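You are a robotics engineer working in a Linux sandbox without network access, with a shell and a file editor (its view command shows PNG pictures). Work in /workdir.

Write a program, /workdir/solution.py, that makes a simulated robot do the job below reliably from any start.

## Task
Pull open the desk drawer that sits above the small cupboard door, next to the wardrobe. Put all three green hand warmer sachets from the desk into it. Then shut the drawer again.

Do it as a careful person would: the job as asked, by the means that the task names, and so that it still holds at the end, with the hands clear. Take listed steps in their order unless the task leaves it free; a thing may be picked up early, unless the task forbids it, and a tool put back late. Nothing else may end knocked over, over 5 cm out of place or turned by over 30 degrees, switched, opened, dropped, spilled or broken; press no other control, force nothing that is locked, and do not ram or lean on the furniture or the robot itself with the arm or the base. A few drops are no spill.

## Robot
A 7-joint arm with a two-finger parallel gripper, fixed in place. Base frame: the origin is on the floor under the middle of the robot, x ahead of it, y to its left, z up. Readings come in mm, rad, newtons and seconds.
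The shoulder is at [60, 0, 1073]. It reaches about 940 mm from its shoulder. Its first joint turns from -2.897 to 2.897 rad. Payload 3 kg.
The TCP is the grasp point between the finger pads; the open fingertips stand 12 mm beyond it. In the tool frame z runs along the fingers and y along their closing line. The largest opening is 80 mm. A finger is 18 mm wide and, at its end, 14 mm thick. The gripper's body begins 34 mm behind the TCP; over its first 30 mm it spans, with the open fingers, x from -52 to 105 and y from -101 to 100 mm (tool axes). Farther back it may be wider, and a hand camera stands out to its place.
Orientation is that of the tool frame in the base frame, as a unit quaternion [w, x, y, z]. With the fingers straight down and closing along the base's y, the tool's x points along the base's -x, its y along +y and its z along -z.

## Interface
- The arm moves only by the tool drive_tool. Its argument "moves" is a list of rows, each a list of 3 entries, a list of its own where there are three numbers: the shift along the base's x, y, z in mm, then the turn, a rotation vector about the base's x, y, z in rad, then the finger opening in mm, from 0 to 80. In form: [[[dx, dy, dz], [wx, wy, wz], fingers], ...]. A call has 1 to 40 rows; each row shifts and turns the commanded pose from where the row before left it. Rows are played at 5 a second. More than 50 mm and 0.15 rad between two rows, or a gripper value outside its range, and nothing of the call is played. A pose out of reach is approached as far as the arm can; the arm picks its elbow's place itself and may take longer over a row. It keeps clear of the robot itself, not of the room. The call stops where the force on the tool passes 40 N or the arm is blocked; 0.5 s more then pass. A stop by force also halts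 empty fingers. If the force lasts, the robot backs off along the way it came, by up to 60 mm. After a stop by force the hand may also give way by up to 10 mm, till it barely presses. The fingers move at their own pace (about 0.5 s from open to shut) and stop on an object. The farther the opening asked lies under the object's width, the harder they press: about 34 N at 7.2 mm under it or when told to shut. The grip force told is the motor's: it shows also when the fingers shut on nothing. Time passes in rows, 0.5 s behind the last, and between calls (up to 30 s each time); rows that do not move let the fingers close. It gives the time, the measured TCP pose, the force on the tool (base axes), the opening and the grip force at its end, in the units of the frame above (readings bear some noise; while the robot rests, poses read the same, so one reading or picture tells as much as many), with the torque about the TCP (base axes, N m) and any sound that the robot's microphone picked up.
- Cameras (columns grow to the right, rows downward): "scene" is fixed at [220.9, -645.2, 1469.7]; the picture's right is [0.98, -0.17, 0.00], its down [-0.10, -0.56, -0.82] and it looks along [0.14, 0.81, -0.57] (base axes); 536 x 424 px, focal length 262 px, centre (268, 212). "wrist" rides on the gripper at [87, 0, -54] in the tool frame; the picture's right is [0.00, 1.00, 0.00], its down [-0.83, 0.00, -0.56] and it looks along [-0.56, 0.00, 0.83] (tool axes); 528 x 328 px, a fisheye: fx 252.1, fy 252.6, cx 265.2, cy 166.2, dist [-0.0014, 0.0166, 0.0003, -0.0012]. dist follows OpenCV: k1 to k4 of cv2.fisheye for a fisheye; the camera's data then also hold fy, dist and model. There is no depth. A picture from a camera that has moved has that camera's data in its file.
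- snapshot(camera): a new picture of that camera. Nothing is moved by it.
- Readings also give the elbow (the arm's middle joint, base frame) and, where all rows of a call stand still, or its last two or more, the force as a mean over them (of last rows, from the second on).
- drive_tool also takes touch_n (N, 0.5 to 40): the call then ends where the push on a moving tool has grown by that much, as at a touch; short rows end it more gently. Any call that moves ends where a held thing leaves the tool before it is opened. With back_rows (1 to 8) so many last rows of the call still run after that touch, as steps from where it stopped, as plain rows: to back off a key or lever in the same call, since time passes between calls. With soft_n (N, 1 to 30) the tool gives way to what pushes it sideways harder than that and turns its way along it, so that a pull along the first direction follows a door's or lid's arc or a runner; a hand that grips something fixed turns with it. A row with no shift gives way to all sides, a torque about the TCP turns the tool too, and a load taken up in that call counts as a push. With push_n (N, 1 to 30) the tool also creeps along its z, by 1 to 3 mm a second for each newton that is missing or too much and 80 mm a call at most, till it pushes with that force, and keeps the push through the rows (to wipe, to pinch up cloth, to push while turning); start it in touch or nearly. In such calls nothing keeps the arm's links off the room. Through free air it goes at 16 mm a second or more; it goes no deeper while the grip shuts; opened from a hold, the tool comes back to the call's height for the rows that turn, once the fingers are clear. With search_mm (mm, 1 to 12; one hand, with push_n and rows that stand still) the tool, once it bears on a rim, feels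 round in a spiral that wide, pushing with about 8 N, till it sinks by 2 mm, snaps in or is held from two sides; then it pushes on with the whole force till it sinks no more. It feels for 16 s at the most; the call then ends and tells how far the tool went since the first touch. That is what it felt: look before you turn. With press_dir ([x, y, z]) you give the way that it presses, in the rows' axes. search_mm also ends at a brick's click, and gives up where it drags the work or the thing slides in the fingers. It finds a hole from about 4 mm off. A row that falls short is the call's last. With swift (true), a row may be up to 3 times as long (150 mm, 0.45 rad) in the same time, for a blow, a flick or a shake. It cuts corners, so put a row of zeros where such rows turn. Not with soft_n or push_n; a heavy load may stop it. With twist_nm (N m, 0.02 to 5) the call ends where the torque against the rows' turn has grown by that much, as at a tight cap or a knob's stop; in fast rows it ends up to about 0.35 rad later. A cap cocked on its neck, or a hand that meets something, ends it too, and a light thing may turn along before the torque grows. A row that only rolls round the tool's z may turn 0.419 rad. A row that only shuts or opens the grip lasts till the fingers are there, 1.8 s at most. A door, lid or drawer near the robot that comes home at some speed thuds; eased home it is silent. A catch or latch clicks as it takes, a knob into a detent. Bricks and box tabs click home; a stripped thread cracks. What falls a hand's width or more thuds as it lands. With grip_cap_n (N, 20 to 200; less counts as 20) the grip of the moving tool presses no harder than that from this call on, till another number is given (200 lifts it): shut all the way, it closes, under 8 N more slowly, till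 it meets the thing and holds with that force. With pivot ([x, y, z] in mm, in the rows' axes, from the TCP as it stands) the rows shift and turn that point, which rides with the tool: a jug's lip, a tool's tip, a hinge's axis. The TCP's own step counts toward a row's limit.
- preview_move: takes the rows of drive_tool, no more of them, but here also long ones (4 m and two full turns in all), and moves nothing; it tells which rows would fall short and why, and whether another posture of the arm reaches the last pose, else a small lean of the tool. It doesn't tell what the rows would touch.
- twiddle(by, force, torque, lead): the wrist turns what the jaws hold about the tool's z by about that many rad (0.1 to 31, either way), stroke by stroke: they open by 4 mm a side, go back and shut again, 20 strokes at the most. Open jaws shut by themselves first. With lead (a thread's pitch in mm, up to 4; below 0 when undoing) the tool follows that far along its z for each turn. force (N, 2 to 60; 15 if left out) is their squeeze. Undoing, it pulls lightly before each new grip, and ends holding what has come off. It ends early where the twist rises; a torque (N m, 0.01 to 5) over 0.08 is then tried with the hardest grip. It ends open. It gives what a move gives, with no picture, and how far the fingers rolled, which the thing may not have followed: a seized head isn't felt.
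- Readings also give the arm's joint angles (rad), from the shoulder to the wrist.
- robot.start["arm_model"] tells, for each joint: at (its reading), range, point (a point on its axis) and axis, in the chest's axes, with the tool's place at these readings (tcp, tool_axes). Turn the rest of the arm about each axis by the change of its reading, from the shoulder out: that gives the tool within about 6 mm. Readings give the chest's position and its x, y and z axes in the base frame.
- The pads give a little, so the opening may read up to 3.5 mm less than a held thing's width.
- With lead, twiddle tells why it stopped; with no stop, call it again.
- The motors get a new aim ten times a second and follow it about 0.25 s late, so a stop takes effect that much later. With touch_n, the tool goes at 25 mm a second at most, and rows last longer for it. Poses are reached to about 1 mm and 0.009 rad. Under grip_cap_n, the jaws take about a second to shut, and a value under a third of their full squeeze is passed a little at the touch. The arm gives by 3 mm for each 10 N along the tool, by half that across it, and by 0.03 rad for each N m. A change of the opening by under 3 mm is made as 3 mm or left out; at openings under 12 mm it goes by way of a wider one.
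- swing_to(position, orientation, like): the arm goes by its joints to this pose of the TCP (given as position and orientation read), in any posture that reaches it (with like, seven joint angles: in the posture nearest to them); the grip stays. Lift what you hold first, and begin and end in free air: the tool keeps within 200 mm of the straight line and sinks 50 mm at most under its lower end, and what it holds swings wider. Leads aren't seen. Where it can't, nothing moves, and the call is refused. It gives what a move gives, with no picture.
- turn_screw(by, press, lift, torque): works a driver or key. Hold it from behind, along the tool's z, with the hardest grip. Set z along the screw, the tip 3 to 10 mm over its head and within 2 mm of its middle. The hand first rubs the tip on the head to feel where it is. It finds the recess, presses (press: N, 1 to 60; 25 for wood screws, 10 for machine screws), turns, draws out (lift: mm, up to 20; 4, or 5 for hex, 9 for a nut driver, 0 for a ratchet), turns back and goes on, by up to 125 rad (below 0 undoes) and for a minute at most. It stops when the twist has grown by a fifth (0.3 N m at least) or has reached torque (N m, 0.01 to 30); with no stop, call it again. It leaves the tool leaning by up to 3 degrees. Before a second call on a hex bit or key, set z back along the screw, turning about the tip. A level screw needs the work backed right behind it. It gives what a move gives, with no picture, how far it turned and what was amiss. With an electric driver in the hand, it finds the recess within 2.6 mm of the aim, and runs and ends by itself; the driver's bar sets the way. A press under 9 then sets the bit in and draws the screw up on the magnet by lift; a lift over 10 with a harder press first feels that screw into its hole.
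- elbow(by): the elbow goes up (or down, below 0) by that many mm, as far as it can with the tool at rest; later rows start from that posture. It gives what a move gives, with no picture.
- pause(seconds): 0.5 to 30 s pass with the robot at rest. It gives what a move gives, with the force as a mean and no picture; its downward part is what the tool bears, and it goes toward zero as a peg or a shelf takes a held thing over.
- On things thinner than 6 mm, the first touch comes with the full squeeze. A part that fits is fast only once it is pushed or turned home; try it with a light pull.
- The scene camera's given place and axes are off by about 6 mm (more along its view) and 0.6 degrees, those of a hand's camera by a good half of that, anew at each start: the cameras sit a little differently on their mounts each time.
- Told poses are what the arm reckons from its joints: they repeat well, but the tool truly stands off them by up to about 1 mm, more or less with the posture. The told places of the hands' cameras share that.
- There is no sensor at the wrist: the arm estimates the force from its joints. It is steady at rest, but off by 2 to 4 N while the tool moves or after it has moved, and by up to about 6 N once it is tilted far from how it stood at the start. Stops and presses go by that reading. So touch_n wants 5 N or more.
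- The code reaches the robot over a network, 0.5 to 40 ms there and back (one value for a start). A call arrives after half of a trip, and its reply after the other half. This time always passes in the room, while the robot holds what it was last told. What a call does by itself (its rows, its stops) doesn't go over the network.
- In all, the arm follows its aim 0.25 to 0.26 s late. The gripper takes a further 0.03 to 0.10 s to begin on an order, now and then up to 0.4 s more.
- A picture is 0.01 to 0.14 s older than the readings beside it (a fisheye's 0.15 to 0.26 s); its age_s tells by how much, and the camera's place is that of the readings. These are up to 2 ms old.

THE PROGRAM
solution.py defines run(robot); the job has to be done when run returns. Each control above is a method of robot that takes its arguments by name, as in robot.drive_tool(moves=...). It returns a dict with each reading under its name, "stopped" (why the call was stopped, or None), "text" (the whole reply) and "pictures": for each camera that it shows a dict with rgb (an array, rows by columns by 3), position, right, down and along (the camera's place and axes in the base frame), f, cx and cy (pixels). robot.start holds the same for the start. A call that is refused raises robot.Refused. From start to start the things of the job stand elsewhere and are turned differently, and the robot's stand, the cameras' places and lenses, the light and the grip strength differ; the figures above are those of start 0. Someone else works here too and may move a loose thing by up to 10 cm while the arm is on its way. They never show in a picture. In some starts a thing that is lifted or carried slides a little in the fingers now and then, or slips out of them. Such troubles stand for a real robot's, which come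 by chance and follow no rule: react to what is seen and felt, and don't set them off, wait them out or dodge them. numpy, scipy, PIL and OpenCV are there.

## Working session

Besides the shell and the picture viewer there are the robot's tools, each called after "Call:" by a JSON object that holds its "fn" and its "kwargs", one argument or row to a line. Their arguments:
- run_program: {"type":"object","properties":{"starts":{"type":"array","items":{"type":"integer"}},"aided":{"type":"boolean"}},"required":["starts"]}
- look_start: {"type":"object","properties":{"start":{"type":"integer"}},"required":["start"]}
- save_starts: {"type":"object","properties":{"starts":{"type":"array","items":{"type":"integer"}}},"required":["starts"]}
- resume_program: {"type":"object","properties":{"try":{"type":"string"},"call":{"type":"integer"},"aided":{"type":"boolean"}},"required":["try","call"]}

Start 0 reads:
t: 0.0
position: [196.0, 430.2, 1143.2]
orientation: [0.0, -0.001, 1.0, -0.001]
wrist_force: [0.0, 0.0, 0.0]
wrist_torque: [0.0, 0.0, 0.0]
finger_gap: 80.0
grasp_force: 0.2
joint angles: [1.257, -0.337, 0.007, 2.243, 0.002, 1.237, 1.262]
elbow: [51.1, -25.0, 1398.8]
chest position: [0.1, -0.1, 1072.9]
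chest axes: [[1.0, 0.0004, 0.0], [-0.0004, 1.0, 0.0], [0.0, 0.0, 1.0]]
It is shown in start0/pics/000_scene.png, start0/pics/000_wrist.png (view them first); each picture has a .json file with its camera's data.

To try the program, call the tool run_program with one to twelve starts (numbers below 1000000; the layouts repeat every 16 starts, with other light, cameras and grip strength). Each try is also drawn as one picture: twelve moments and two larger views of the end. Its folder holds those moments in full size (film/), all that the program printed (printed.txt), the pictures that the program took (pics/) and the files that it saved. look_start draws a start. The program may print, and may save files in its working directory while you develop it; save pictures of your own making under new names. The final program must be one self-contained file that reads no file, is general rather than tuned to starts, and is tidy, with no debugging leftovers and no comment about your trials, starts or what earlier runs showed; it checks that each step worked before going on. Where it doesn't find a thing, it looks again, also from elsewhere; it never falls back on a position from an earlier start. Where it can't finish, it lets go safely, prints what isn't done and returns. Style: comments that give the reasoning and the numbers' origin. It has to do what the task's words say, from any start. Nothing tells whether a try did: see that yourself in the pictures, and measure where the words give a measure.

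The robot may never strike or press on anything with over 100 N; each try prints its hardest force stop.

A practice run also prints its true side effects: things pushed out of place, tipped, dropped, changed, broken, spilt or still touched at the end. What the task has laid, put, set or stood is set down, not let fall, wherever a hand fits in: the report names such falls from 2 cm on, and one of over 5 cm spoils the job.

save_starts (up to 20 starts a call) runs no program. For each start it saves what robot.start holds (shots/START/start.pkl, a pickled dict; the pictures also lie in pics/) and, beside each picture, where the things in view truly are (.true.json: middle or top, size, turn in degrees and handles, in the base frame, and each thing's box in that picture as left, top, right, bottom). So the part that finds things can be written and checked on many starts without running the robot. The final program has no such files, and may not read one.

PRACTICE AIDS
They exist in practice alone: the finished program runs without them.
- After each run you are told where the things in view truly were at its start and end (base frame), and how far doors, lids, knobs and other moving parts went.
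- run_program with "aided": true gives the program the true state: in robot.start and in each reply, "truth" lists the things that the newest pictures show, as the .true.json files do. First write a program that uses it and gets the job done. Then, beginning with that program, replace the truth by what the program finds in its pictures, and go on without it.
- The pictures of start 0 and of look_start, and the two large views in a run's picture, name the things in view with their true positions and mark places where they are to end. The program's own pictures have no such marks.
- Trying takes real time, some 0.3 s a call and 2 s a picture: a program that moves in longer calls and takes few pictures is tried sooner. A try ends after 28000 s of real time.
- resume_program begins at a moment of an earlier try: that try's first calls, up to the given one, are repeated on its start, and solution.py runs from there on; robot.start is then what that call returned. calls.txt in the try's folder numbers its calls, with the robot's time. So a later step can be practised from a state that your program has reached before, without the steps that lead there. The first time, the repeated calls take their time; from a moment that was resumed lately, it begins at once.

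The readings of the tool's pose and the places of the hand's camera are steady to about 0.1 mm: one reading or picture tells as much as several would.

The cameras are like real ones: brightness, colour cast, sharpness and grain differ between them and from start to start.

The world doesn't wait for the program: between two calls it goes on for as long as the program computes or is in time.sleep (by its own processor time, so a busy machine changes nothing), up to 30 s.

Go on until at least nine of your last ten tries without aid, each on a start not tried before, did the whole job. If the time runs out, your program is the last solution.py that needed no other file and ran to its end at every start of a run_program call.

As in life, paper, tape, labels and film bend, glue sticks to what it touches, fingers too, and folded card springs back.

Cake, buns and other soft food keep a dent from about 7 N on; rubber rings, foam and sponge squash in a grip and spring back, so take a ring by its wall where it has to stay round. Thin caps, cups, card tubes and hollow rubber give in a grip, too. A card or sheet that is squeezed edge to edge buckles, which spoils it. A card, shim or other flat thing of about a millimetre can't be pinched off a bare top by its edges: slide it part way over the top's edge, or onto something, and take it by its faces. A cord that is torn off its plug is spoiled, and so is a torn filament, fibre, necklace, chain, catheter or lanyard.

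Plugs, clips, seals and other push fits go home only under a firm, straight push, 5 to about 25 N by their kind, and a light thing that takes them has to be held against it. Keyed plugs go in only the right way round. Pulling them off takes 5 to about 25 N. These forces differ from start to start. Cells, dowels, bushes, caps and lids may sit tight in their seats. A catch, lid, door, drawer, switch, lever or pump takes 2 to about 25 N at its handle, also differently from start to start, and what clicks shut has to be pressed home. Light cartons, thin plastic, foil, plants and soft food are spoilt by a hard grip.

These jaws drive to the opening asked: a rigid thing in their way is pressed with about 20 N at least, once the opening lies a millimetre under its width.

```bash
cd /workdir; ls -laR . | head -50; cat start0/pics/*.json; nproc; free -g; python3 -c "import cv2, scipy, numpy; print(cv2.__version__, scipy.__version__, numpy.__version__)"; pip list 2>/dev/null
```

```text
.:
total 16
drwxr-xr-x  4 agent agent 4096 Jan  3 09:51 .
drwxr-xr-x 22 root  root  4096 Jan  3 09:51 ..
drwxr-xr-x  2 agent agent 4096 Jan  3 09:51 pics
drwxr-xr-x  3 agent agent 4096 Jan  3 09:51 start0

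./pics:
total 8
drwxr-xr-x 2 agent agent 4096 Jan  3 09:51 .
drwxr-xr-x 4 agent agent 4096 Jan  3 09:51 ..

./start0:
total 12
drwxr-xr-x 3 agent agent 4096 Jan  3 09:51 .
drwxr-xr-x 4 agent agent 4096 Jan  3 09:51 ..
drwxr-xr-x 2 agent agent 4096 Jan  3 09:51 pics

./start0/pics:
total 572
drwxr-xr-x 2 agent agent   4096 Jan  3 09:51 .
drwxr-xr-x 3 agent agent   4096 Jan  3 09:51 ..
-rw-r--r-- 1 agent agent    195 Jan  1  1970 000_scene.json
-rw-r--r-- 1 agent agent 338205 Jan  1  1970 000_scene.png
-rw-r--r-- 1 agent agent    270 Jan  1  1970 000_wrist.json
-rw-r--r-- 1 agent agent 228154 Jan  1  1970 000_wrist.png
{"position": [220.9, -645.2, 1469.7], "right": [0.9849, -0.1733, 0.0], "down": [-0.0992, -0.564, -0.8198], "along": [0.142, 0.8074, -0.5727], "f": 262.1, "cx": 268.0, "cy": 212.0, "age_s": 0.038}{"position": [109.6, 430.5, 1197.3], "right": [-0.001, 1.0, -0.0011], "down": [0.8262, 0.0014, 0.5634], "along": [0.5634, -0.0003, -0.8262], "f": 252.1, "cx": 265.2, "cy": 166.2, "fy": 252.6, "dist": [-0.0014, 0.0166, 0.0003, -0.0012], "model": "fisheye", "age_s": 0.21}2
               total        used        free      shared  buff/cache   available
Mem:               3           0           3           0           0           3
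Swap:              0           0           0
4.12.0 1.16.1 2.3.5
```

View /workdir/start0/pics/000_scene.png

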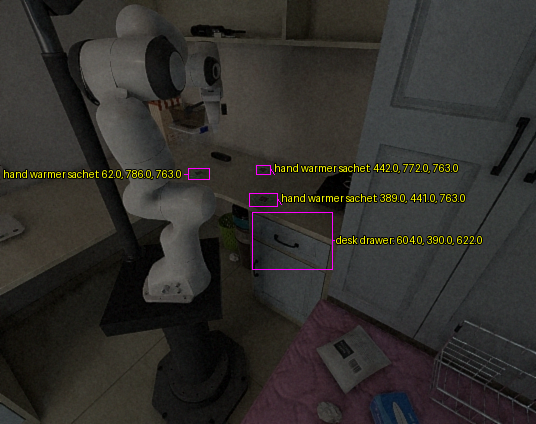

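View /workdir/start0/pics/000_wrist.png

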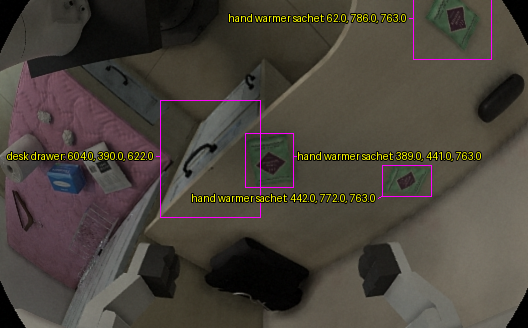

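Call:
{"fn": "save_starts", "kwargs": {
  "starts": [0,1,2,3,4,5,6,7,8,9,10,11,12,13,14,15]
}}

```text
shots/0: start.pkl, pics/000_scene.true.json, pics/000_wrist.true.json
shots/1: start.pkl, pics/000_scene.true.json, pics/000_wrist.true.json
shots/2: start.pkl, pics/000_scene.true.json, pics/000_wrist.true.json
shots/3: start.pkl, pics/000_scene.true.json, pics/000_wrist.true.json
shots/4: start.pkl, pics/000_scene.true.json, pics/000_wrist.true.json
shots/5: start.pkl, pics/000_scene.true.json, pics/000_wrist.true.json
shots/6: start.pkl, pics/000_scene.true.json, pics/000_wrist.true.json
shots/7: start.pkl, pics/000_scene.true.json, pics/000_wrist.true.json
shots/8: start.pkl, pics/000_scene.true.json, pics/000_wrist.true.json
shots/9: start.pkl, pics/000_scene.true.json, pics/000_wrist.true.json
shots/10: start.pkl, pics/000_scene.true.json, pics/000_wrist.true.json
shots/11: start.pkl, pics/000_scene.true.json, pics/000_wrist.true.json
shots/12: start.pkl, pics/000_scene.true.json, pics/000_wrist.true.json
shots/13: start.pkl, pics/000_scene.true.json, pics/000_wrist.true.json
shots/14: start.pkl, pics/000_scene.true.json, pics/000_wrist.true.json
shots/15: start.pkl, pics/000_scene.true.json, pics/000_wrist.true.json
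```

```bash
cd /workdir; ls shots/0 shots/0/pics; cat shots/0/pics/*.true.json; python3 -c "
import pickle
d=pickle.load(open('shots/0/start.pkl','rb'))
for k,v in d.items():
    if k=='pictures':
        for c,p in v.items():
            print(c,{a:(b if a!='rgb' else b.shape) for a,b in p.items()})
    else: print(k,':',v)
"
```

```text
shots/0:
pics
start.pkl

shots/0/pics:
000_scene.json
000_scene.png
000_scene.true.json
000_wrist.json
000_wrist.png
000_wrist.true.json
{"time_s": 0.0, "things": [{"name": "desk drawer", "centre": [604.0, 390.0, 622.0], "handles": [[452.0, 238.0, 640.0]], "moves": "slides", "axis": [-0.71, -0.71, 0.0], "now": 0.0, "shut_open": [0.0, 360.0], "box": [252, 212, 332, 269]}, {"name": "hand warmer sachet", "centre": [389.0, 441.0, 763.0], "size": [82.0, 118.0, 7.0], "yaw": -80.0, "tilt": 0, "foot_top_z": [760.0, 767.0], "box": [249, 193, 277, 206]}, {"name": "hand warmer sachet", "centre": [62.0, 786.0, 763.0], "size": [82.0, 118.0, 7.0], "yaw": -21.0, "tilt": 0, "foot_top_z": [760.0, 767.0], "box": [188, 168, 209, 179]}, {"name": "hand warmer sachet", "centre": [442.0, 772.0, 763.0], "size": [82.0, 118.0, 7.0], "yaw": 174.0, "tilt": 0, "foot_top_z": [760.0, 767.0], "box": [256, 165, 270, 174]}]}{"time_s": 0.0, "things": [{"name": "desk drawer", "centre": [604.0, 390.0, 622.0], "handles": [[452.0, 238.0, 640.0]], "moves": "slides", "axis": [-0.71, -0.71, 0.0], "now": 0.0, "shut_open": [0.0, 360.0], "box": [160, 100, 260, 217]}, {"name": "hand warmer sachet", "centre": [389.0, 441.0, 763.0], "size": [82.0, 118.0, 7.0], "yaw": -80.0, "tilt": 0, "foot_top_z": [760.0, 767.0], "box": [245, 133, 293, 187]}, {"name": "hand warmer sachet", "centre": [62.0, 786.0, 763.0], "size": [82.0, 118.0, 7.0], "yaw": -21.0, "tilt": 0, "foot_top_z": [760.0, 767.0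], "box": [413, -26, 491, 59]}, {"name": "hand warmer sachet", "centre": [442.0, 772.0, 763.0], "size": [82.0, 118.0, 7.0], "yaw": 174.0, "tilt": 0, "foot_top_z": [760.0, 767.0], "box": [382, 165, 431, 196]}]}stopped : None
text : t: 0.0
position: [196.0, 430.2, 1143.2]
orientation: [0.0, -0.001, 1.0, -0.001]
wrist_force: [0.0, 0.0, 0.0]
wrist_torque: [0.0, 0.0, 0.0]
finger_gap: 80.0
grasp_force: 0.2
joint angles: [1.257, -0.337, 0.007, 2.243, 0.002, 1.237, 1.262]
elbow: [51.1, -25.0, 1398.8]
chest position: [0.1, -0.1, 1072.9]
chest axes: [[1.0, 0.0004, 0.0], [-0.0004, 1.0, 0.0], [0.0, 0.0, 1.0]]
t : 0.0
position : [196.0, 430.2, 1143.2]
orientation : [0.0, -0.001, 1.0, -0.001]
wrist_force : [0.0, 0.0, 0.0]
wrist_torque : [0.0, 0.0, 0.0]
finger_gap : 80.0
grasp_force : 0.2
joint angles : [1.257, -0.337, 0.007, 2.243, 0.002, 1.237, 1.262]
elbow : [51.1, -25.0, 1398.8]
chest position : [0.1, -0.1, 1072.9]
chest axes : [[1.0, 0.0004, 0.0], [-0.0004, 1.0, 0.0], [0.0, 0.0, 1.0]]
scene {'position': array([ 220.9, -645.2, 1469.7]), 'right': array([ 0.9849, -0.1733,  0.    ]), 'down': array([-0.0992, -0.564 , -0.8198]), 'along': array([ 0.142 ,  0.8074, -0.5727]), 'f': 262.1, 'cx': 268.0, 'cy': 212.0, 'age_s': 0.038, 'rgb': (424, 536, 3)}
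wrist {'position': array([ 109.6,  430.5, 1197.3]), 'right': array([-0.001 ,  1.    , -0.0011]), 'down': array([0.8262, 0.0014, 0.5634]), 'along': array([ 5.634e-01, -3.000e-04, -8.262e-01]), 'f': 252.1, 'cx': 265.2, 'cy': 166.2, 'fy': 252.6, 'dist': array([-0.0014,  0.0166,  0.0003, -0.0012]), 'model': 'fisheye', 'age_s': 0.21, 'rgb': (328, 528, 3)}
arm_model : {'at': [1.25699, -0.33685, 0.00663, 2.24222, 0.00157, 1.23691, 1.26222], 'range': [[-2.86234, 2.86234], [-1.72788, 1.72788], [-2.86234, 2.86234], [0.10472, 3.03687], [-2.86234, 2.86234], [-0.57596, 3.12414], [-3.64774, 2.07694]], 'point': [[60.0, 0.0, 0.0], [60.0, 0.0, 0.0], [27.8, -99.4, 298.2], [51.3, -25.1, 325.5], [169.4, 346.3, 277.3], [169.4, 346.3, 277.3], [196.1, 430.1, 170.2]], 'axis': [[0.0, 0.0, 1.0], [-0.9512, 0.3087, 0.0], [-0.102, -0.3144, 0.9438], [-0.9531, 0.3027, -0.0022], [0.2866, 0.9, -0.3284], [-0.9529, 0.3032, -0.0007], [0.0004, -0.001, -1.0]], 'slides': [False, False, False, False, False, False, False], 'tcp': [196.1, 430.0, 70.2], 'tool_axes': [[-1.0, -0.0005, -0.0004], [-0.0005, 1.0, -0.001], [0.0004, -0.001, -1.0]]}
```

```bash
cd /workdir; cat > tools.py <<'E'
import pickle, json, numpy as np, cv2
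def load(s): return pickle.load(open(f'shots/{s}/start.pkl','rb'))
def truth(s):
    th={}
    for c in ('scene','wrist'):
        for t in json.load(open(f'shots/{s}/pics/000_{c}.true.json'))['things']:
            th[(t['name'],tuple(t['centre']))]=t
    return list(th.values())
E
python3 -c "
from tools import *
for s in range(16):
    d=load(s)
    print(s,d['position'],d['orientation'],d['joint angles'],d['chest position'], d['pictures']['scene']['position'],d['pictures']['scene']['along'])
    for t in truth(s):
        print('    ',{k:v for k,v in t.items() if k not in('box','moves','tilt')})
ims=[load(s)['pictures']['wrist']['rgb'] for s in range(16)]
for k in range(2):
  m=np.vstack([np.hstack(ims[k*8+i*2:k*8+i*2+2]) for i in range(4)])
  cv2.imwrite(f'/tmp/w{k}.png',m[...,::-1])
ims=[load(s)['pictures']['scene']['rgb'] for s in range(16)]
for k in range(2):
  m=np.vstack([np.hstack((ims+ims)[k*9+i*3:k*9+i*3+3]) for i in range(3)])
  cv2.imwrite(f'/tmp/s{k}.png',m[...,::-1])
"
```

```text
0 [196.0, 430.2, 1143.2] [0.0, -0.001, 1.0, -0.001] [1.257, -0.337, 0.007, 2.243, 0.002, 1.237, 1.262] [0.1, -0.1, 1072.9] [ 220.9 -645.2 1469.7] [ 0.142   0.8074 -0.5727]
     {'name': 'desk drawer', 'centre': [604.0, 390.0, 622.0], 'handles': [[452.0, 238.0, 640.0]], 'axis': [-0.71, -0.71, 0.0], 'now': 0.0, 'shut_open': [0.0, 360.0]}
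     {'name': 'hand warmer sachet', 'centre': [389.0, 441.0, 763.0], 'size': [82.0, 118.0, 7.0], 'yaw': -80.0, 'foot_top_z': [760.0, 767.0]}
     {'name': 'hand warmer sachet', 'centre': [62.0, 786.0, 763.0], 'size': [82.0, 118.0, 7.0], 'yaw': -21.0, 'foot_top_z': [760.0, 767.0]}
     {'name': 'hand warmer sachet', 'centre': [442.0, 772.0, 763.0], 'size': [82.0, 118.0, 7.0], 'yaw': 174.0, 'foot_top_z': [760.0, 767.0]}
1 [403.9, 139.6, 1103.6] [0.001, 0.0, 1.0, 0.0] [0.351, -0.578, 0.031, 2.545, 0.019, 1.173, 0.368] [0.1, 0.1, 1073.0] [ 222.  -496.8 1468.5] [ 0.3555  0.5323 -0.7683]
     {'name': 'desk drawer', 'centre': [746.0, 390.0, 622.0], 'handles': [[594.0, 238.0, 640.0]], 'axis': [-0.71, -0.71, 0.0], 'now': 0.0, 'shut_open': [0.0, 360.0]}
     {'name': 'hand warmer sachet', 'centre': [624.0, 325.0, 763.0], 'size': [82.0, 118.0, 7.0], 'yaw': -31.0, 'foot_top_z': [760.0, 767.0]}
     {'name': 'hand warmer sachet', 'centre': [338.0, 585.0, 763.0], 'size': [82.0, 118.0, 7.0], 'yaw': 44.0, 'foot_top_z': [760.0, 767.0]}
     {'name': 'hand warmer sachet', 'centre': [732.0, 573.0, 763.0], 'size': [82.0, 118.0, 7.0], 'yaw': 72.0, 'foot_top_z': [760.0, 767.0]}
2 [271.1, -444.4, 1073.5] [0.0, 0.0, 1.0, 0.0] [-1.073, -0.166, -0.052, 2.251, -0.01, 1.056, -1.119] [0.0, -0.1, 1073.0] [  52.3  646.8 1468.7] [ 0.3992 -0.5523 -0.7319]
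     {'name': 'desk drawer', 'centre': [603.0, -252.0, 622.0], 'handles': [[388.0, -252.0, 640.0]], 'axis': [-1.0, 0.0, 0.0], 'now': 0.0, 'shut_open': [0.0, 360.0]}
     {'name': 'hand warmer sachet', 'centre': [457.0, -149.0, 763.0], 'size': [82.0, 118.0, 7.0], 'yaw': -16.0, 'foot_top_z': [760.0, 767.0]}
     {'name': 'hand warmer sachet', 'centre': [568.0, 81.0, 763.0], 'size': [82.0, 118.0, 7.0], 'yaw': 124.0, 'foot_top_z': [760.0, 767.0]}
     {'name': 'hand warmer sachet', 'centre': [738.0, -13.0, 763.0], 'size': [82.0, 118.0, 7.0], 'yaw': 142.0, 'foot_top_z': [760.0, 767.0]}
     {'name': 'first wardrobe door', 'centre': [389.0, -687.0, 1337.0], 'handles': [[347.0, -839.0, 1248.0]], 'axis': [0.0, 0.0, -1.0], 'pivot': [381.0, -506.0, 465.0], 'now': 0.0, 'shut_open': [0.0, 88.0]}
3 [432.4, 219.7, 1087.4] [0.0, 0.001, 1.0, 0.0] [0.515, -0.361, 0.017, 2.41, 0.007, 1.093, 0.529] [-0.0, 0.0, 1073.1] [  51.9 -496.1 1309.1] [ 0.331   0.6683 -0.6662]
     {'name': 'desk drawer', 'centre': [803.0, -301.0, 622.0], 'handles': [[588.0, -302.0, 640.0]], 'axis': [-1.0, 0.0, 0.0], 'now': 0.0, 'shut_open': [0.0, 360.0]}
     {'name': 'hand warmer sachet', 'centre': [675.0, -254.0, 763.0], 'size': [82.0, 118.0, 7.0], 'yaw': 74.0, 'foot_top_z': [760.0, 767.0]}
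     {'name': 'hand warmer sachet', 'centre': [814.0, 185.0, 763.0], 'size': [82.0, 118.0, 7.0], 'yaw': -127.0, 'foot_top_z': [760.0, 767.0]}
     {'name': 'hand warmer sachet', 'centre': [945.0, 5.0, 763.0], 'size': [82.0, 118.0, 7.0], 'yaw': -84.0, 'foot_top_z': [760.0, 767.0]}
4 [400.3, 282.3, 1101.9] [0.0, 0.0, 1.0, 0.0] [0.686, -0.342, 0.005, 2.353, 0.002, 1.129, 0.691] [0.2, -0.1, 1072.9] [ 219.6 -496.2 1468.5] [-0.0783  0.6528 -0.7534]
     {'name': 'desk drawer', 'centre': [745.0, 390.0, 622.0], 'handles': [[594.0, 238.0, 640.0]], 'axis': [-0.71, -0.71, 0.0], 'now': 0.0, 'shut_open': [0.0, 360.0]}
     {'name': 'hand warmer sachet', 'centre': [717.0, 488.0, 763.0], 'size': [82.0, 118.0, 7.0], 'yaw': 11.0, 'foot_top_z': [760.0, 767.0]}
     {'name': 'hand warmer sachet', 'centre': [196.0, 752.0, 763.0], 'size': [82.0, 118.0, 7.0], 'yaw': -111.0, 'foot_top_z': [760.0, 767.0]}
     {'name': 'hand warmer sachet', 'centre': [401.0, 695.0, 763.0], 'size': [82.0, 118.0, 7.0], 'yaw': -8.0, 'foot_top_z': [760.0, 767.0]}
5 [500.1, 18.7, 1093.6] [0.001, 0.0, 1.0, 0.0] [0.037, -0.342, 0.005, 2.377, 0.002, 1.105, 0.04] [-0.1, -0.0, 1073.0] [ 221.8 -497.7 1467.9] [ 0.3091  0.3904 -0.8672]
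     {'name': 'desk drawer', 'centre': [603.0, -251.0, 622.0], 'handles': [[388.0, -251.0, 640.0]], 'axis': [-1.0, 0.0, 0.0], 'now': 0.0, 'shut_open': [0.0, 360.0]}
     {'name': 'hand warmer sachet', 'centre': [558.0, -100.0, 763.0], 'size': [82.0, 118.0, 7.0], 'yaw': 144.0, 'foot_top_z': [760.0, 767.0]}
     {'name': 'hand warmer sachet', 'centre': [531.0, 187.0, 763.0], 'size': [82.0, 118.0, 7.0], 'yaw': -72.0, 'foot_top_z': [760.0, 767.0]}
     {'name': 'hand warmer sachet', 'centre': [688.0, 132.0, 763.0], 'size': [82.0, 118.0, 7.0], 'yaw': 109.0, 'foot_top_z': [760.0, 767.0]}
6 [141.0, -467.2, 1077.6] [0.0, 0.0, 1.0, 0.0] [-1.37, -0.223, -0.028, 2.302, -0.007, 1.063, -1.395] [-0.2, 0.1, 1072.9] [ 400.3  644.8 1310.3] [ 0.0577 -0.8868 -0.4586]
     {'name': 'desk drawer', 'centre': [425.0, -781.0, 622.0], 'handles': [[273.0, -629.0, 640.0]], 'axis': [-0.71, 0.71, 0.0], 'now': 0.0, 'shut_open': [0.0, 360.0]}
     {'name': 'hand warmer sachet', 'centre': [362.0, -666.0, 763.0], 'size': [82.0, 118.0, 7.0], 'yaw': 156.0, 'foot_top_z': [760.0, 767.0]}
     {'name': 'hand warmer sachet', 'centre': [655.0, -460.0, 763.0], 'size': [82.0, 118.0, 7.0], 'yaw': -46.0, 'foot_top_z': [760.0, 767.0]}
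     {'name': 'hand warmer sachet', 'centre': [715.0, -617.0, 763.0], 'size': [82.0, 118.0, 7.0], 'yaw': 108.0, 'foot_top_z': [760.0, 767.0]}
7 [479.3, 76.3, 1060.6] [0.0, 0.0, 1.0, 0.0] [0.178, -0.354, 0.002, 2.475, 0.0, 1.021, 0.18] [-0.1, 0.2, 1073.2] [  53.5 -497.  1309.3] [ 0.5954  0.5107 -0.6202]
     {'name': 'desk drawer', 'centre': [803.0, -302.0, 622.0], 'handles': [[588.0, -302.0, 640.0]], 'axis': [-1.0, 0.0, 0.0], 'now': 0.0, 'shut_open': [0.0, 360.0]}
     {'name': 'hand warmer sachet', 'centre': [747.0, -30.0, 763.0], 'size': [82.0, 118.0, 7.0], 'yaw': 15.0, 'foot_top_z': [760.0, 767.0]}
     {'name': 'hand warmer sachet', 'centre': [800.0, 156.0, 763.0], 'size': [82.0, 118.0, 7.0], 'yaw': -122.0, 'foot_top_z': [760.0, 767.0]}
     {'name': 'hand warmer sachet', 'centre': [907.0, -133.0, 763.0], 'size': [82.0, 118.0, 7.0], 'yaw': -172.0, 'foot_top_z': [760.0, 767.0]}
8 [418.7, -117.7, 1084.7] [0.0, 0.0, 1.0, 0.0] [-0.295, -0.541, -0.019, 2.566, -0.01, 1.115, -0.307] [0.0, -0.0, 1073.0] [  54.1 -497.  1310. ] [ 0.6953  0.5031 -0.5133]
     {'name': 'desk drawer', 'centre': [803.0, -301.0, 622.0], 'handles': [[588.0, -302.0, 640.0]], 'axis': [-1.0, 0.0, 0.0], 'now': 0.0, 'shut_open': [0.0, 360.0]}
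     {'name': 'hand warmer sachet', 'centre': [684.0, -162.0, 763.0], 'size': [82.0, 118.0, 7.0], 'yaw': 178.0, 'foot_top_z': [760.0, 767.0]}
     {'name': 'hand warmer sachet', 'centre': [811.0, 138.0, 763.0], 'size': [82.0, 118.0, 7.0], 'yaw': 138.0, 'foot_top_z': [760.0, 767.0]}
     {'name': 'hand warmer sachet', 'centre': [879.0, -150.0, 763.0], 'size': [82.0, 118.0, 7.0], 'yaw': -167.0, 'foot_top_z': [760.0, 767.0]}
9 [324.3, -360.7, 1062.0] [0.0, 0.0, 1.0, 0.0] [0.101, -0.517, -0.956, 2.388, -0.466, 1.117, -0.571] [-0.0, 0.0, 1072.8] [ 400.7  645.  1310.2] [ 0.1052 -0.8628 -0.4945]
     {'name': 'desk drawer', 'centre': [390.0, -746.0, 622.0], 'handles': [[238.0, -594.0, 640.0]], 'axis': [-0.71, 0.71, 0.0], 'now': 0.0, 'shut_open': [0.0, 360.0]}
     {'name': 'hand warmer sachet', 'centre': [622.0, -445.0, 763.0], 'size': [82.0, 118.0, 7.0], 'yaw': -29.0, 'foot_top_z': [760.0, 767.0]}
     {'name': 'hand warmer sachet', 'centre': [722.0, -248.0, 763.0], 'size': [82.0, 118.0, 7.0], 'yaw': -115.0, 'foot_top_z': [760.0, 767.0]}
     {'name': 'hand warmer sachet', 'centre': [791.0, -507.0, 763.0], 'size': [82.0, 118.0, 7.0], 'yaw': -175.0, 'foot_top_z': [760.0, 767.0]}
10 [114.8, 501.5, 1104.9] [0.0, 0.0, 1.0, -0.001] [1.293, -0.155, 0.161, 2.155, 0.026, 1.141, 1.442] [0.1, -0.0, 1072.9] [ 223.3 -645.5 1471.3] [ 0.5645  0.7746 -0.2852]
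     {'name': 'desk drawer', 'centre': [746.0, 390.0, 622.0], 'handles': [[594.0, 238.0, 640.0]], 'axis': [-0.71, -0.71, 0.0], 'now': 0.0, 'shut_open': [0.0, 360.0]}
     {'name': 'hand warmer sachet', 'centre': [745.0, 441.0, 763.0], 'size': [82.0, 118.0, 7.0], 'yaw': 136.0, 'foot_top_z': [760.0, 767.0]}
     {'name': 'hand warmer sachet', 'centre': [411.0, 518.0, 763.0], 'size': [82.0, 118.0, 7.0], 'yaw': -134.0, 'foot_top_z': [760.0, 767.0]}
     {'name': 'hand warmer sachet', 'centre': [668.0, 644.0, 763.0], 'size': [82.0, 118.0, 7.0], 'yaw': 16.0, 'foot_top_z': [760.0, 767.0]}
11 [437.4, -209.8, 1058.8] [0.0, 0.0, 1.0, 0.0] [0.269, -0.45, -0.728, 2.45, -0.337, 1.063, -0.237] [0.0, -0.1, 1072.8] [  52.9  495.3 1310.9] [ 0.4808 -0.8011 -0.3566]
     {'name': 'desk drawer', 'centre': [753.0, -201.0, 622.0], 'handles': [[538.0, -201.0, 640.0]], 'axis': [-1.0, 0.0, 0.0], 'now': 0.0, 'shut_open': [0.0, 360.0]}
     {'name': 'hand warmer sachet', 'centre': [632.0, -63.0, 763.0], 'size': [82.0, 118.0, 7.0], 'yaw': -145.0, 'foot_top_z': [760.0, 767.0]}
     {'name': 'hand warmer sachet', 'centre': [591.0, 114.0, 763.0], 'size': [82.0, 118.0, 7.0], 'yaw': 4.0, 'foot_top_z': [760.0, 767.0]}
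     {'name': 'hand warmer sachet', 'centre': [747.0, 319.0, 763.0], 'size': [82.0, 118.0, 7.0], 'yaw': -124.0, 'foot_top_z': [760.0, 767.0]}
12 [226.3, -304.3, 1151.0] [-0.001, 0.0, 1.0, 0.0] [-1.014, -0.677, -0.044, 2.492, -0.03, 1.328, -1.042] [0.1, 0.1, 1073.0] [  52.7  495.3 1310.7] [ 0.4649 -0.7977 -0.3841]
     {'name': 'desk drawer', 'centre': [803.0, -301.0, 622.0], 'handles': [[588.0, -302.0, 640.0]], 'axis': [-1.0, 0.0, 0.0], 'now': 0.0, 'shut_open': [0.0, 360.0]}
     {'name': 'hand warmer sachet', 'centre': [667.0, -96.0, 763.0], 'size': [82.0, 118.0, 7.0], 'yaw': 151.0, 'foot_top_z': [760.0, 767.0]}
     {'name': 'hand warmer sachet', 'centre': [736.0, 93.0, 763.0], 'size': [82.0, 118.0, 7.0], 'yaw': 35.0, 'foot_top_z': [760.0, 767.0]}
     {'name': 'hand warmer sachet', 'centre': [837.0, -174.0, 763.0], 'size': [82.0, 118.0, 7.0], 'yaw': -45.0, 'foot_top_z': [760.0, 767.0]}
13 [440.0, 204.0, 1081.6] [0.0, -0.001, 1.0, -0.001] [0.469, -0.36, 0.023, 2.423, 0.007, 1.079, 0.485] [0.1, -0.1, 1072.9] [  51.1 -495.2 1469.7] [ 0.1847  0.8109 -0.5553]
     {'name': 'desk drawer', 'centre': [604.0, 248.0, 622.0], 'handles': [[452.0, 97.0, 640.0]], 'axis': [-0.71, -0.71, 0.0], 'now': 0.0, 'shut_open': [0.0, 360.0]}
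     {'name': 'hand warmer sachet', 'centre': [425.0, 332.0, 763.0], 'size': [82.0, 118.0, 7.0], 'yaw': 147.0, 'foot_top_z': [760.0, 767.0]}
     {'name': 'hand warmer sachet', 'centre': [264.0, 587.0, 763.0], 'size': [82.0, 118.0, 7.0], 'yaw': 32.0, 'foot_top_z': [760.0, 767.0]}
     {'name': 'hand warmer sachet', 'centre': [559.0, 608.0, 763.0], 'size': [82.0, 118.0, 7.0], 'yaw': -170.0, 'foot_top_z': [760.0, 767.0]}
     {'name': 'black joggers', 'centre': [796.0, 268.0, 824.0], 'corners': [[958.0, 312.0, 813.0], [764.0, 408.0, 806.0], [641.0, 208.0, 813.0], [791.0, 104.0, 792.0]], 'top_z': 871.0, 'own_corners': [[788.0, 149.0, 837.0], [770.0, 135.0, 839.0], [864.0, 356.0, 820.0], [866.0, 336.0, 827.0]], 'lies_open': 0.23, 'neck': [764.0, 408.0, 806.0]}
14 [349.2, 168.0, 1113.2] [0.0, 0.0, 1.0, 0.0] [0.482, -0.71, 0.038, 2.611, 0.026, 1.241, 0.503] [-0.3, -0.1, 1072.8] [  53.9 -497.1 1309.6] [ 0.6523  0.4835 -0.5838]
     {'name': 'desk drawer', 'centre': [803.0, -302.0, 622.0], 'handles': [[588.0, -302.0, 640.0]], 'axis': [-1.0, 0.0, 0.0], 'now': 0.0, 'shut_open': [0.0, 360.0]}
     {'name': 'hand warmer sachet', 'centre': [699.0, -168.0, 763.0], 'size': [82.0, 118.0, 7.0], 'yaw': -113.0, 'foot_top_z': [760.0, 767.0]}
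     {'name': 'hand warmer sachet', 'centre': [650.0, 262.0, 763.0], 'size': [82.0, 118.0, 7.0], 'yaw': 37.0, 'foot_top_z': [760.0, 767.0]}
     {'name': 'hand warmer sachet', 'centre': [796.0, -23.0, 763.0], 'size': [82.0, 118.0, 7.0], 'yaw': 79.0, 'foot_top_z': [760.0, 767.0]}
15 [489.6, 177.5, 1097.2] [0.0, 0.0, 1.0, 0.0] [0.374, -0.269, 0.017, 2.295, 0.005, 1.115, 0.387] [0.0, -0.0, 1072.9] [ 221.4 -496.  1309. ] [ 0.2261  0.6855 -0.6921]
     {'name': 'desk drawer', 'centre': [603.0, -251.0, 622.0], 'handles': [[388.0, -251.0, 640.0]], 'axis': [-1.0, 0.0, 0.0], 'now': 0.0, 'shut_open': [0.0, 360.0]}
     {'name': 'hand warmer sachet', 'centre': [492.0, -157.0, 763.0], 'size': [82.0, 118.0, 7.0], 'yaw': -43.0, 'foot_top_z': [760.0, 767.0]}
     {'name': 'hand warmer sachet', 'centre': [536.0, 144.0, 763.0], 'size': [82.0, 118.0, 7.0], 'yaw': 16.0, 'foot_top_z': [760.0, 767.0]}
     {'name': 'hand warmer sachet', 'centre': [781.0, -139.0, 763.0], 'size': [82.0, 118.0, 7.0], 'yaw': -1.0, 'foot_top_z': [760.0, 767.0]}
     {'name': 'glasses case', 'centre': [730.0, 188.0, 780.0], 'size': [159.0, 64.0, 40.0], 'yaw': -90.0, 'foot_top_z': [759.0, 801.0]}
```

View /tmp/w0.png

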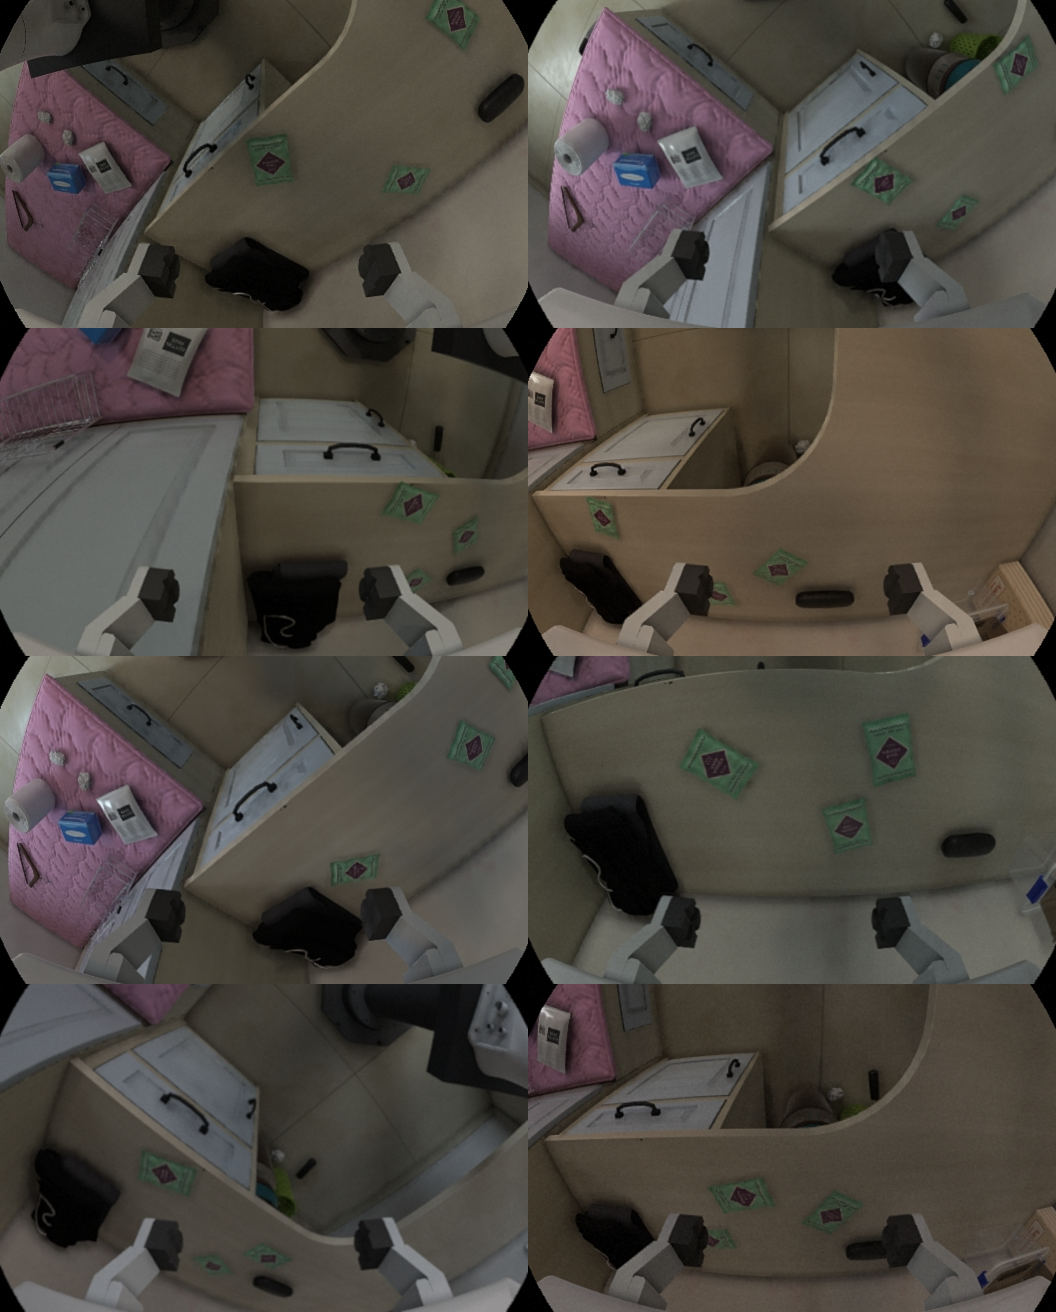

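View /tmp/w1.png

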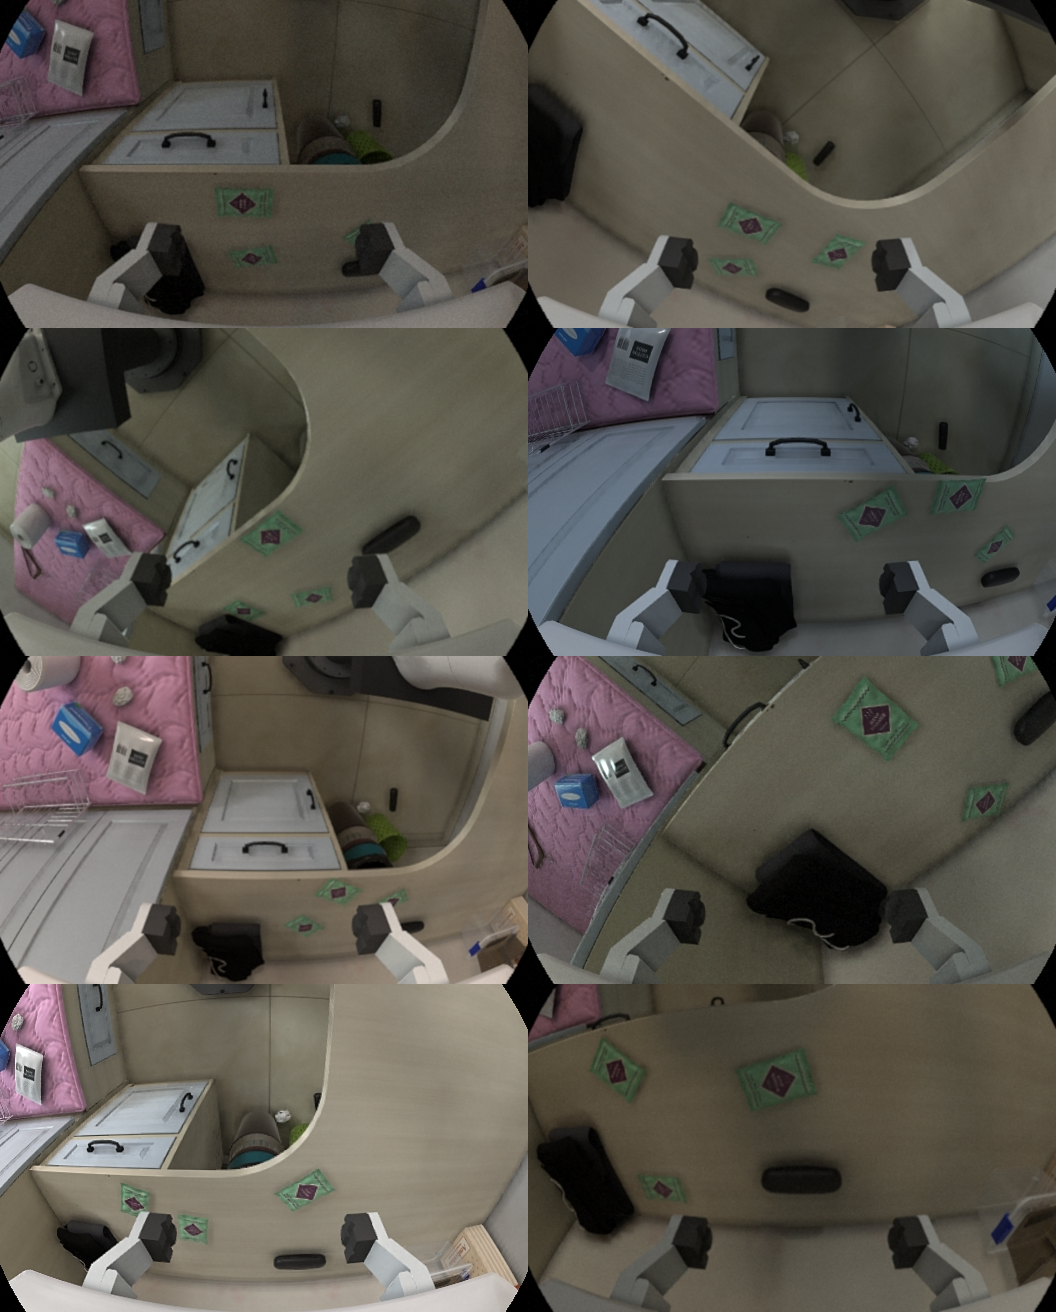

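View /tmp/s0.png

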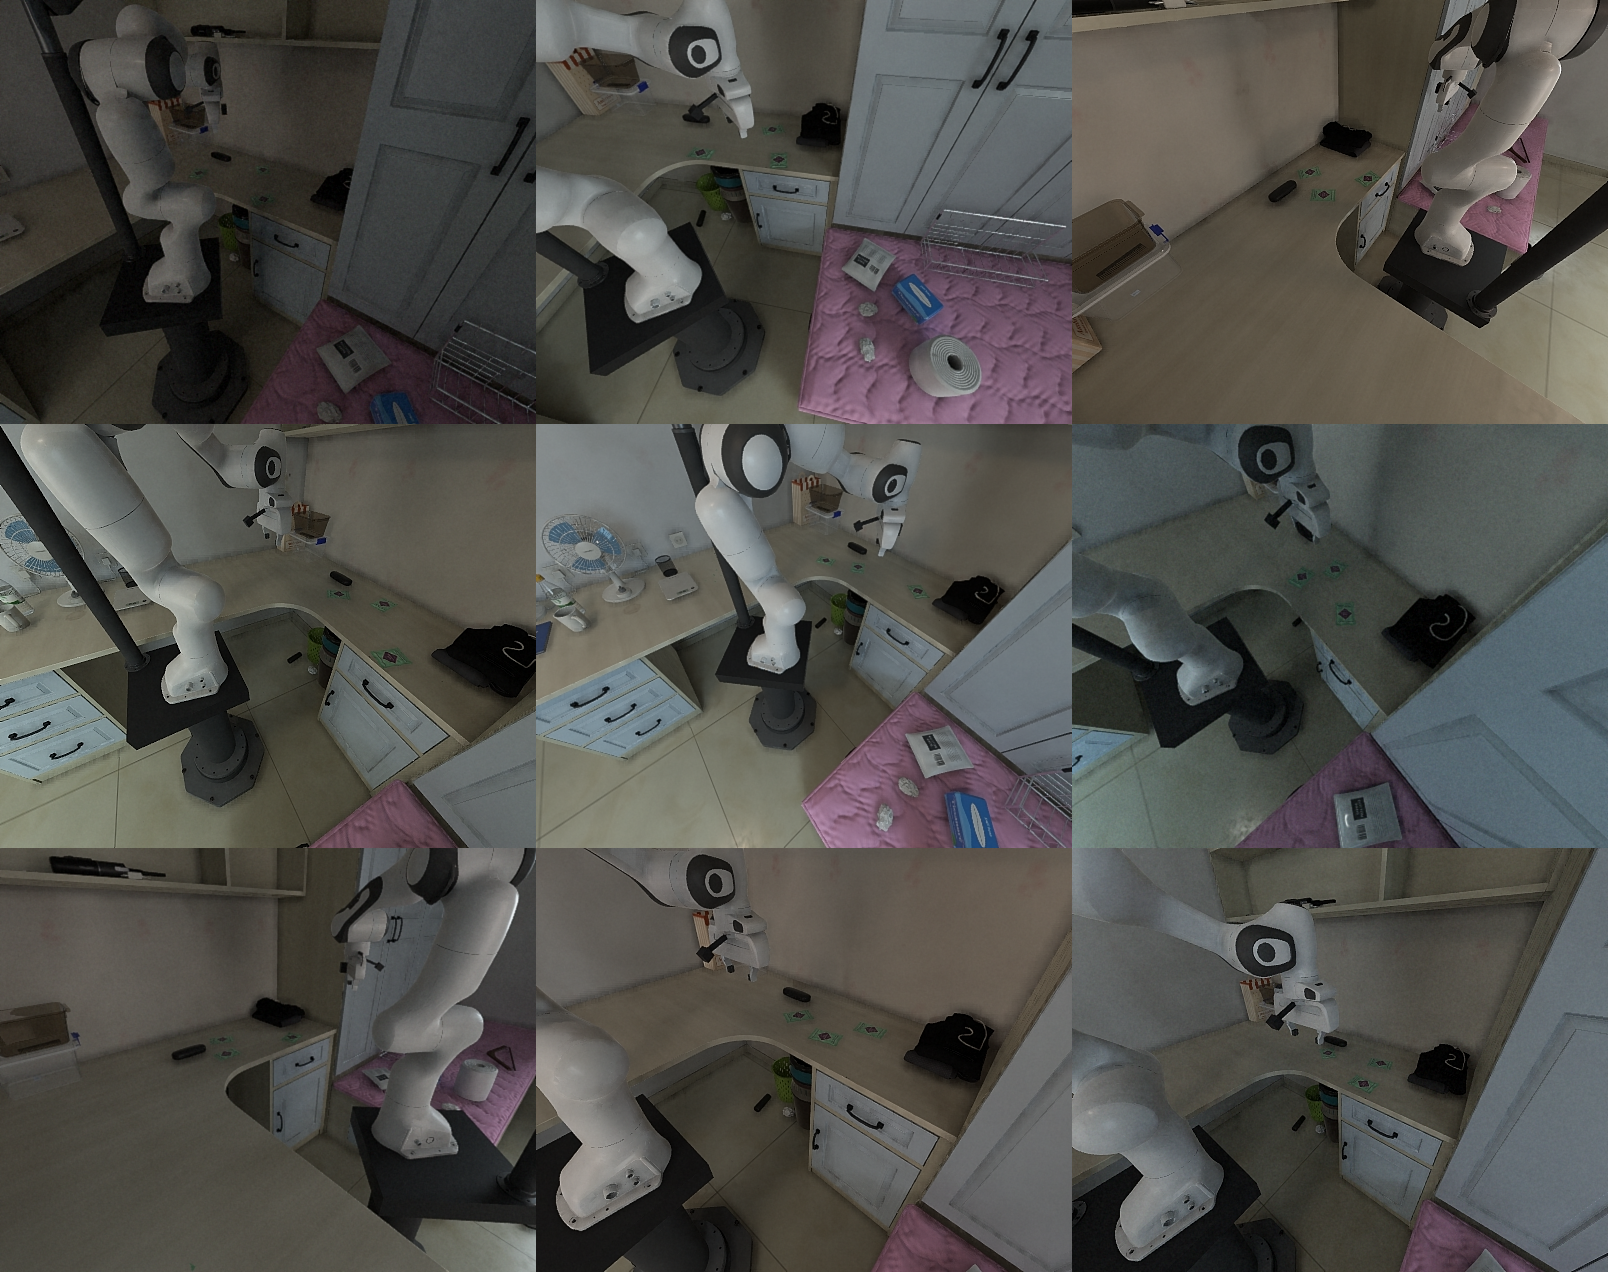

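```bash
cd /workdir; cat > base.py <<'E'
import numpy as np, cv2
from scipy.spatial.transform import Rotation as Rot
UP=np.array([0,0,1.])
def unit(v): v=np.asarray(v,float); return v/np.linalg.norm(v)
def frame(z,x):
    z=unit(z); x=np.asarray(x,float); x=unit(x-z*(x@z)); return np.column_stack([x,np.cross(z,x),z])
class Arm:
    def __init__(s,robot):
        s.r=robot; s.take(robot.start); s.gap=float(robot.start['finger_gap'])
    def take(s,o):
        s.o=o; s.p=np.array(o['position'],float); q=o['orientation']
        s.R=Rot.from_quat([q[1],q[2],q[3],q[0]]).as_matrix(); s.f=np.array(o['wrist_force']); return o
    def show(s,tag=''):
        o=s.o; print(tag,'t',o['t'],'p',o['position'],'F',o['wrist_force'],'T',o['wrist_torque'],'gap',o['finger_gap'],o['grasp_force'],'q',o['joint angles'],'stop',o['stopped'], o.get('sound',''))
    def rows(s,p,R,step=45,turn=.13):
        d=np.asarray(p,float)-s.p; w=Rot.from_matrix(R@s.R.T).as_rotvec()
        n=int(max(1,np.ceil(np.linalg.norm(d)/step),np.ceil(np.linalg.norm(w)/turn)))
        return [[(d/n).tolist(),(w/n).tolist(),s.gap]]*n
    def go(s,p,R=None,gap=None,step=45,turn=.13,**k):
        if gap is not None: s.gap=gap
        rows=s.rows(p,s.R if R is None else R,step,turn)
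        for i in range(0,len(rows),40):
            s.take(s.r.drive_tool(moves=rows[i:i+40],**k))
            if s.o['stopped']: break
        return s.o
    def grip(s,g,n=1,**k):
        s.gap=g; return s.take(s.r.drive_tool(moves=[[[0,0,0],[0,0,0],g]]*n,**k))
    def snap(s,c='wrist'): return s.r.snapshot(camera=c)['pictures'][c]
E
cat > exp.py <<'E'
def run(robot):
    a=Arm(robot)
    T=robot.start['truth']
    s=[t for t in T if 'sachet' in t['name']]
    t=min(s,key=lambda t:np.hypot(t['centre'][0]-558,t['centre'][1]+100))
    c=np.array(t['centre']); yaw=np.radians(t['yaw'])
    ex=np.array([np.cos(yaw),np.sin(yaw),0]); ey=np.cross(UP,ex)
    x=ey if ey[0]<0 else -ey
    R=frame(-UP,x)
    o=a.go(c+[0,0,120],R); a.show('above'); print(o['text']); print(o.keys(), o['pictures'].keys())
    a.snap()
    a.go(c+[0,0,40],R); a.snap()
    a.go(c+[0,0,-5],R,gap=50,touch_n=6); a.show('touch'); a.snap()
    a.grip(50,5,push_n=8); a.show('push')
    a.grip(0,8,push_n=8); a.show('pinch'); a.snap(); a.snap('scene')
    a.go(a.p+[0,0,60]); a.show('lift'); a.snap(); a.snap('scene')
E
cat base.py exp.py > solution.py
```

```text
(no output)
```

Call:
{"fn": "run_program", "kwargs": {
  "starts": [5],
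  "aided": true
}}

```text
start 5: the program ran to its end; ended at 14 s after 13 calls; force stops 0; side effects: warmer is still touched; picture: runs/002_start5/film.png
truly, at the start (base frame, mm): desk drawer middle [603.0, -251.0, 622.0], slid to 0.0 (shut 0.0, open 360.0); hand warmer sachet middle [558.0, -100.0, 763.0], turned 144.0 degrees; hand warmer sachet middle [531.0, 187.0, 763.0], turned -72.0 degrees; hand warmer sachet middle [688.0, 132.0, 763.0], turned 109.0 degrees
truly, at the end (base frame, mm): desk drawer middle [603.0, -251.0, 622.0], slid to 0.0 (shut 0.0, open 360.0); hand warmer sachet middle [552.0, -98.0, 812.0]; hand warmer sachet middle [531.0, 187.0, 763.0], turned -72.0 degrees; hand warmer sachet middle [688.0, 132.0, 763.0], turned 109.0 degrees; grey joggers middle [739.0, -366.0, 781.0], its own corners (two of the hem, then the upper outer ends) [[836.0, -298.0, 800.0], [859.0, -307.0, 804.0], [629.0, -368.0, 776.0], [644.0, -353.0, 784.0]], the middle of its top edge [651.0, -484.0, 776.0], 24% lying open; black joggers middle [752.0, -374.0, 824.0], its own corners (two of the hem, then the upper outer ends) [[663.0, -452.0, 837.0], [640.0, -449.0, 839.0], [862.0, -359.0, 820.0], [850.0, -375.0, 827.0]], the middle of its top edge [829.0, -252.0, 806.0], 23% lying open; white usb cable middle [779.0, -417.0, 843.0]
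truly, parts that move: desk drawer slides from 0 (shut) to 360 (open) mm: 0 at the start, 0 to 0 on the way, 0 at the end
above t 2.1 p [558.1, -99.5, 882.9] F [-1.8, -0.7, 0.1] T [0.12, -0.42, -0.04] gap 79.9 0.2 q [-0.033, 0.197, -0.161, 2.37, 0.059, 0.579, -1.19] stop None 
t: 2.1
position: [558.1, -99.5, 882.9]
orientation: [0.0, -0.457, 0.889, 0.001]
wrist_force: [-1.8, -0.7, 0.1]
wrist_torque: [0.12, -0.42, -0.04]
finger_gap: 79.9
grasp_force: 0.2
joint angles: [-0.033, 0.197, -0.161, 2.37, 0.059, 0.579, -1.19]
elbow: [201.0, -17.9, 1366.9]
joints allow a turn about the tool's z of: [3.84, -2.618]
chest position: [-0.1, -0.0, 1073.0]
chest axes: [[1.0, 0.0, 0.0], [0.0, 1.0, 0.0], [0.0, 0.0, 1.0]]
dict_keys(['stopped', 'text', 't', 'position', 'orientation', 'wrist_force', 'wrist_torque', 'finger_gap', 'grasp_force', 'joint angles', 'elbow', "joints allow a turn about the tool's z of", 'chest position', 'chest axes', 'truth', 'pictures']) dict_keys([])
touch t 5.1 p [558.1, -99.9, 774.7] F [-0.1, -2.6, 1.6] T [0.36, -0.35, 0.01] gap 50.0 0.1 q [-0.079, 0.473, -0.099, 2.337, 0.134, 0.337, -1.234] stop stopped in row 2: the force on the tool changed by as much as was asked; the commanded pose now lies on the row's line, as far along as the tool got 
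push t 6.6 p [559.3, -100.2, 774.4] F [-0.2, -2.0, 9.1] T [0.28, -0.26, 0.0] gap 50.0 0.4 q [-0.08, 0.475, -0.098, 2.335, 0.136, 0.335, -1.234] stop None 
pinch t 13.5 p [557.9, -99.9, 775.3] F [-0.2, -2.1, 8.5] T [0.29, -0.12, 0.05] gap 1.4 38.9 q [-0.086, 0.469, -0.094, 2.342, 0.138, 0.328, -1.237] stop None 
lift t 14.5 p [557.0, -100.0, 832.3] F [-1.6, -0.9, -0.6] T [0.06, -0.42, 0.03] gap 1.4 38.3 q [-0.061, 0.316, -0.127, 2.375, 0.091, 0.449, -1.201] stop None
```

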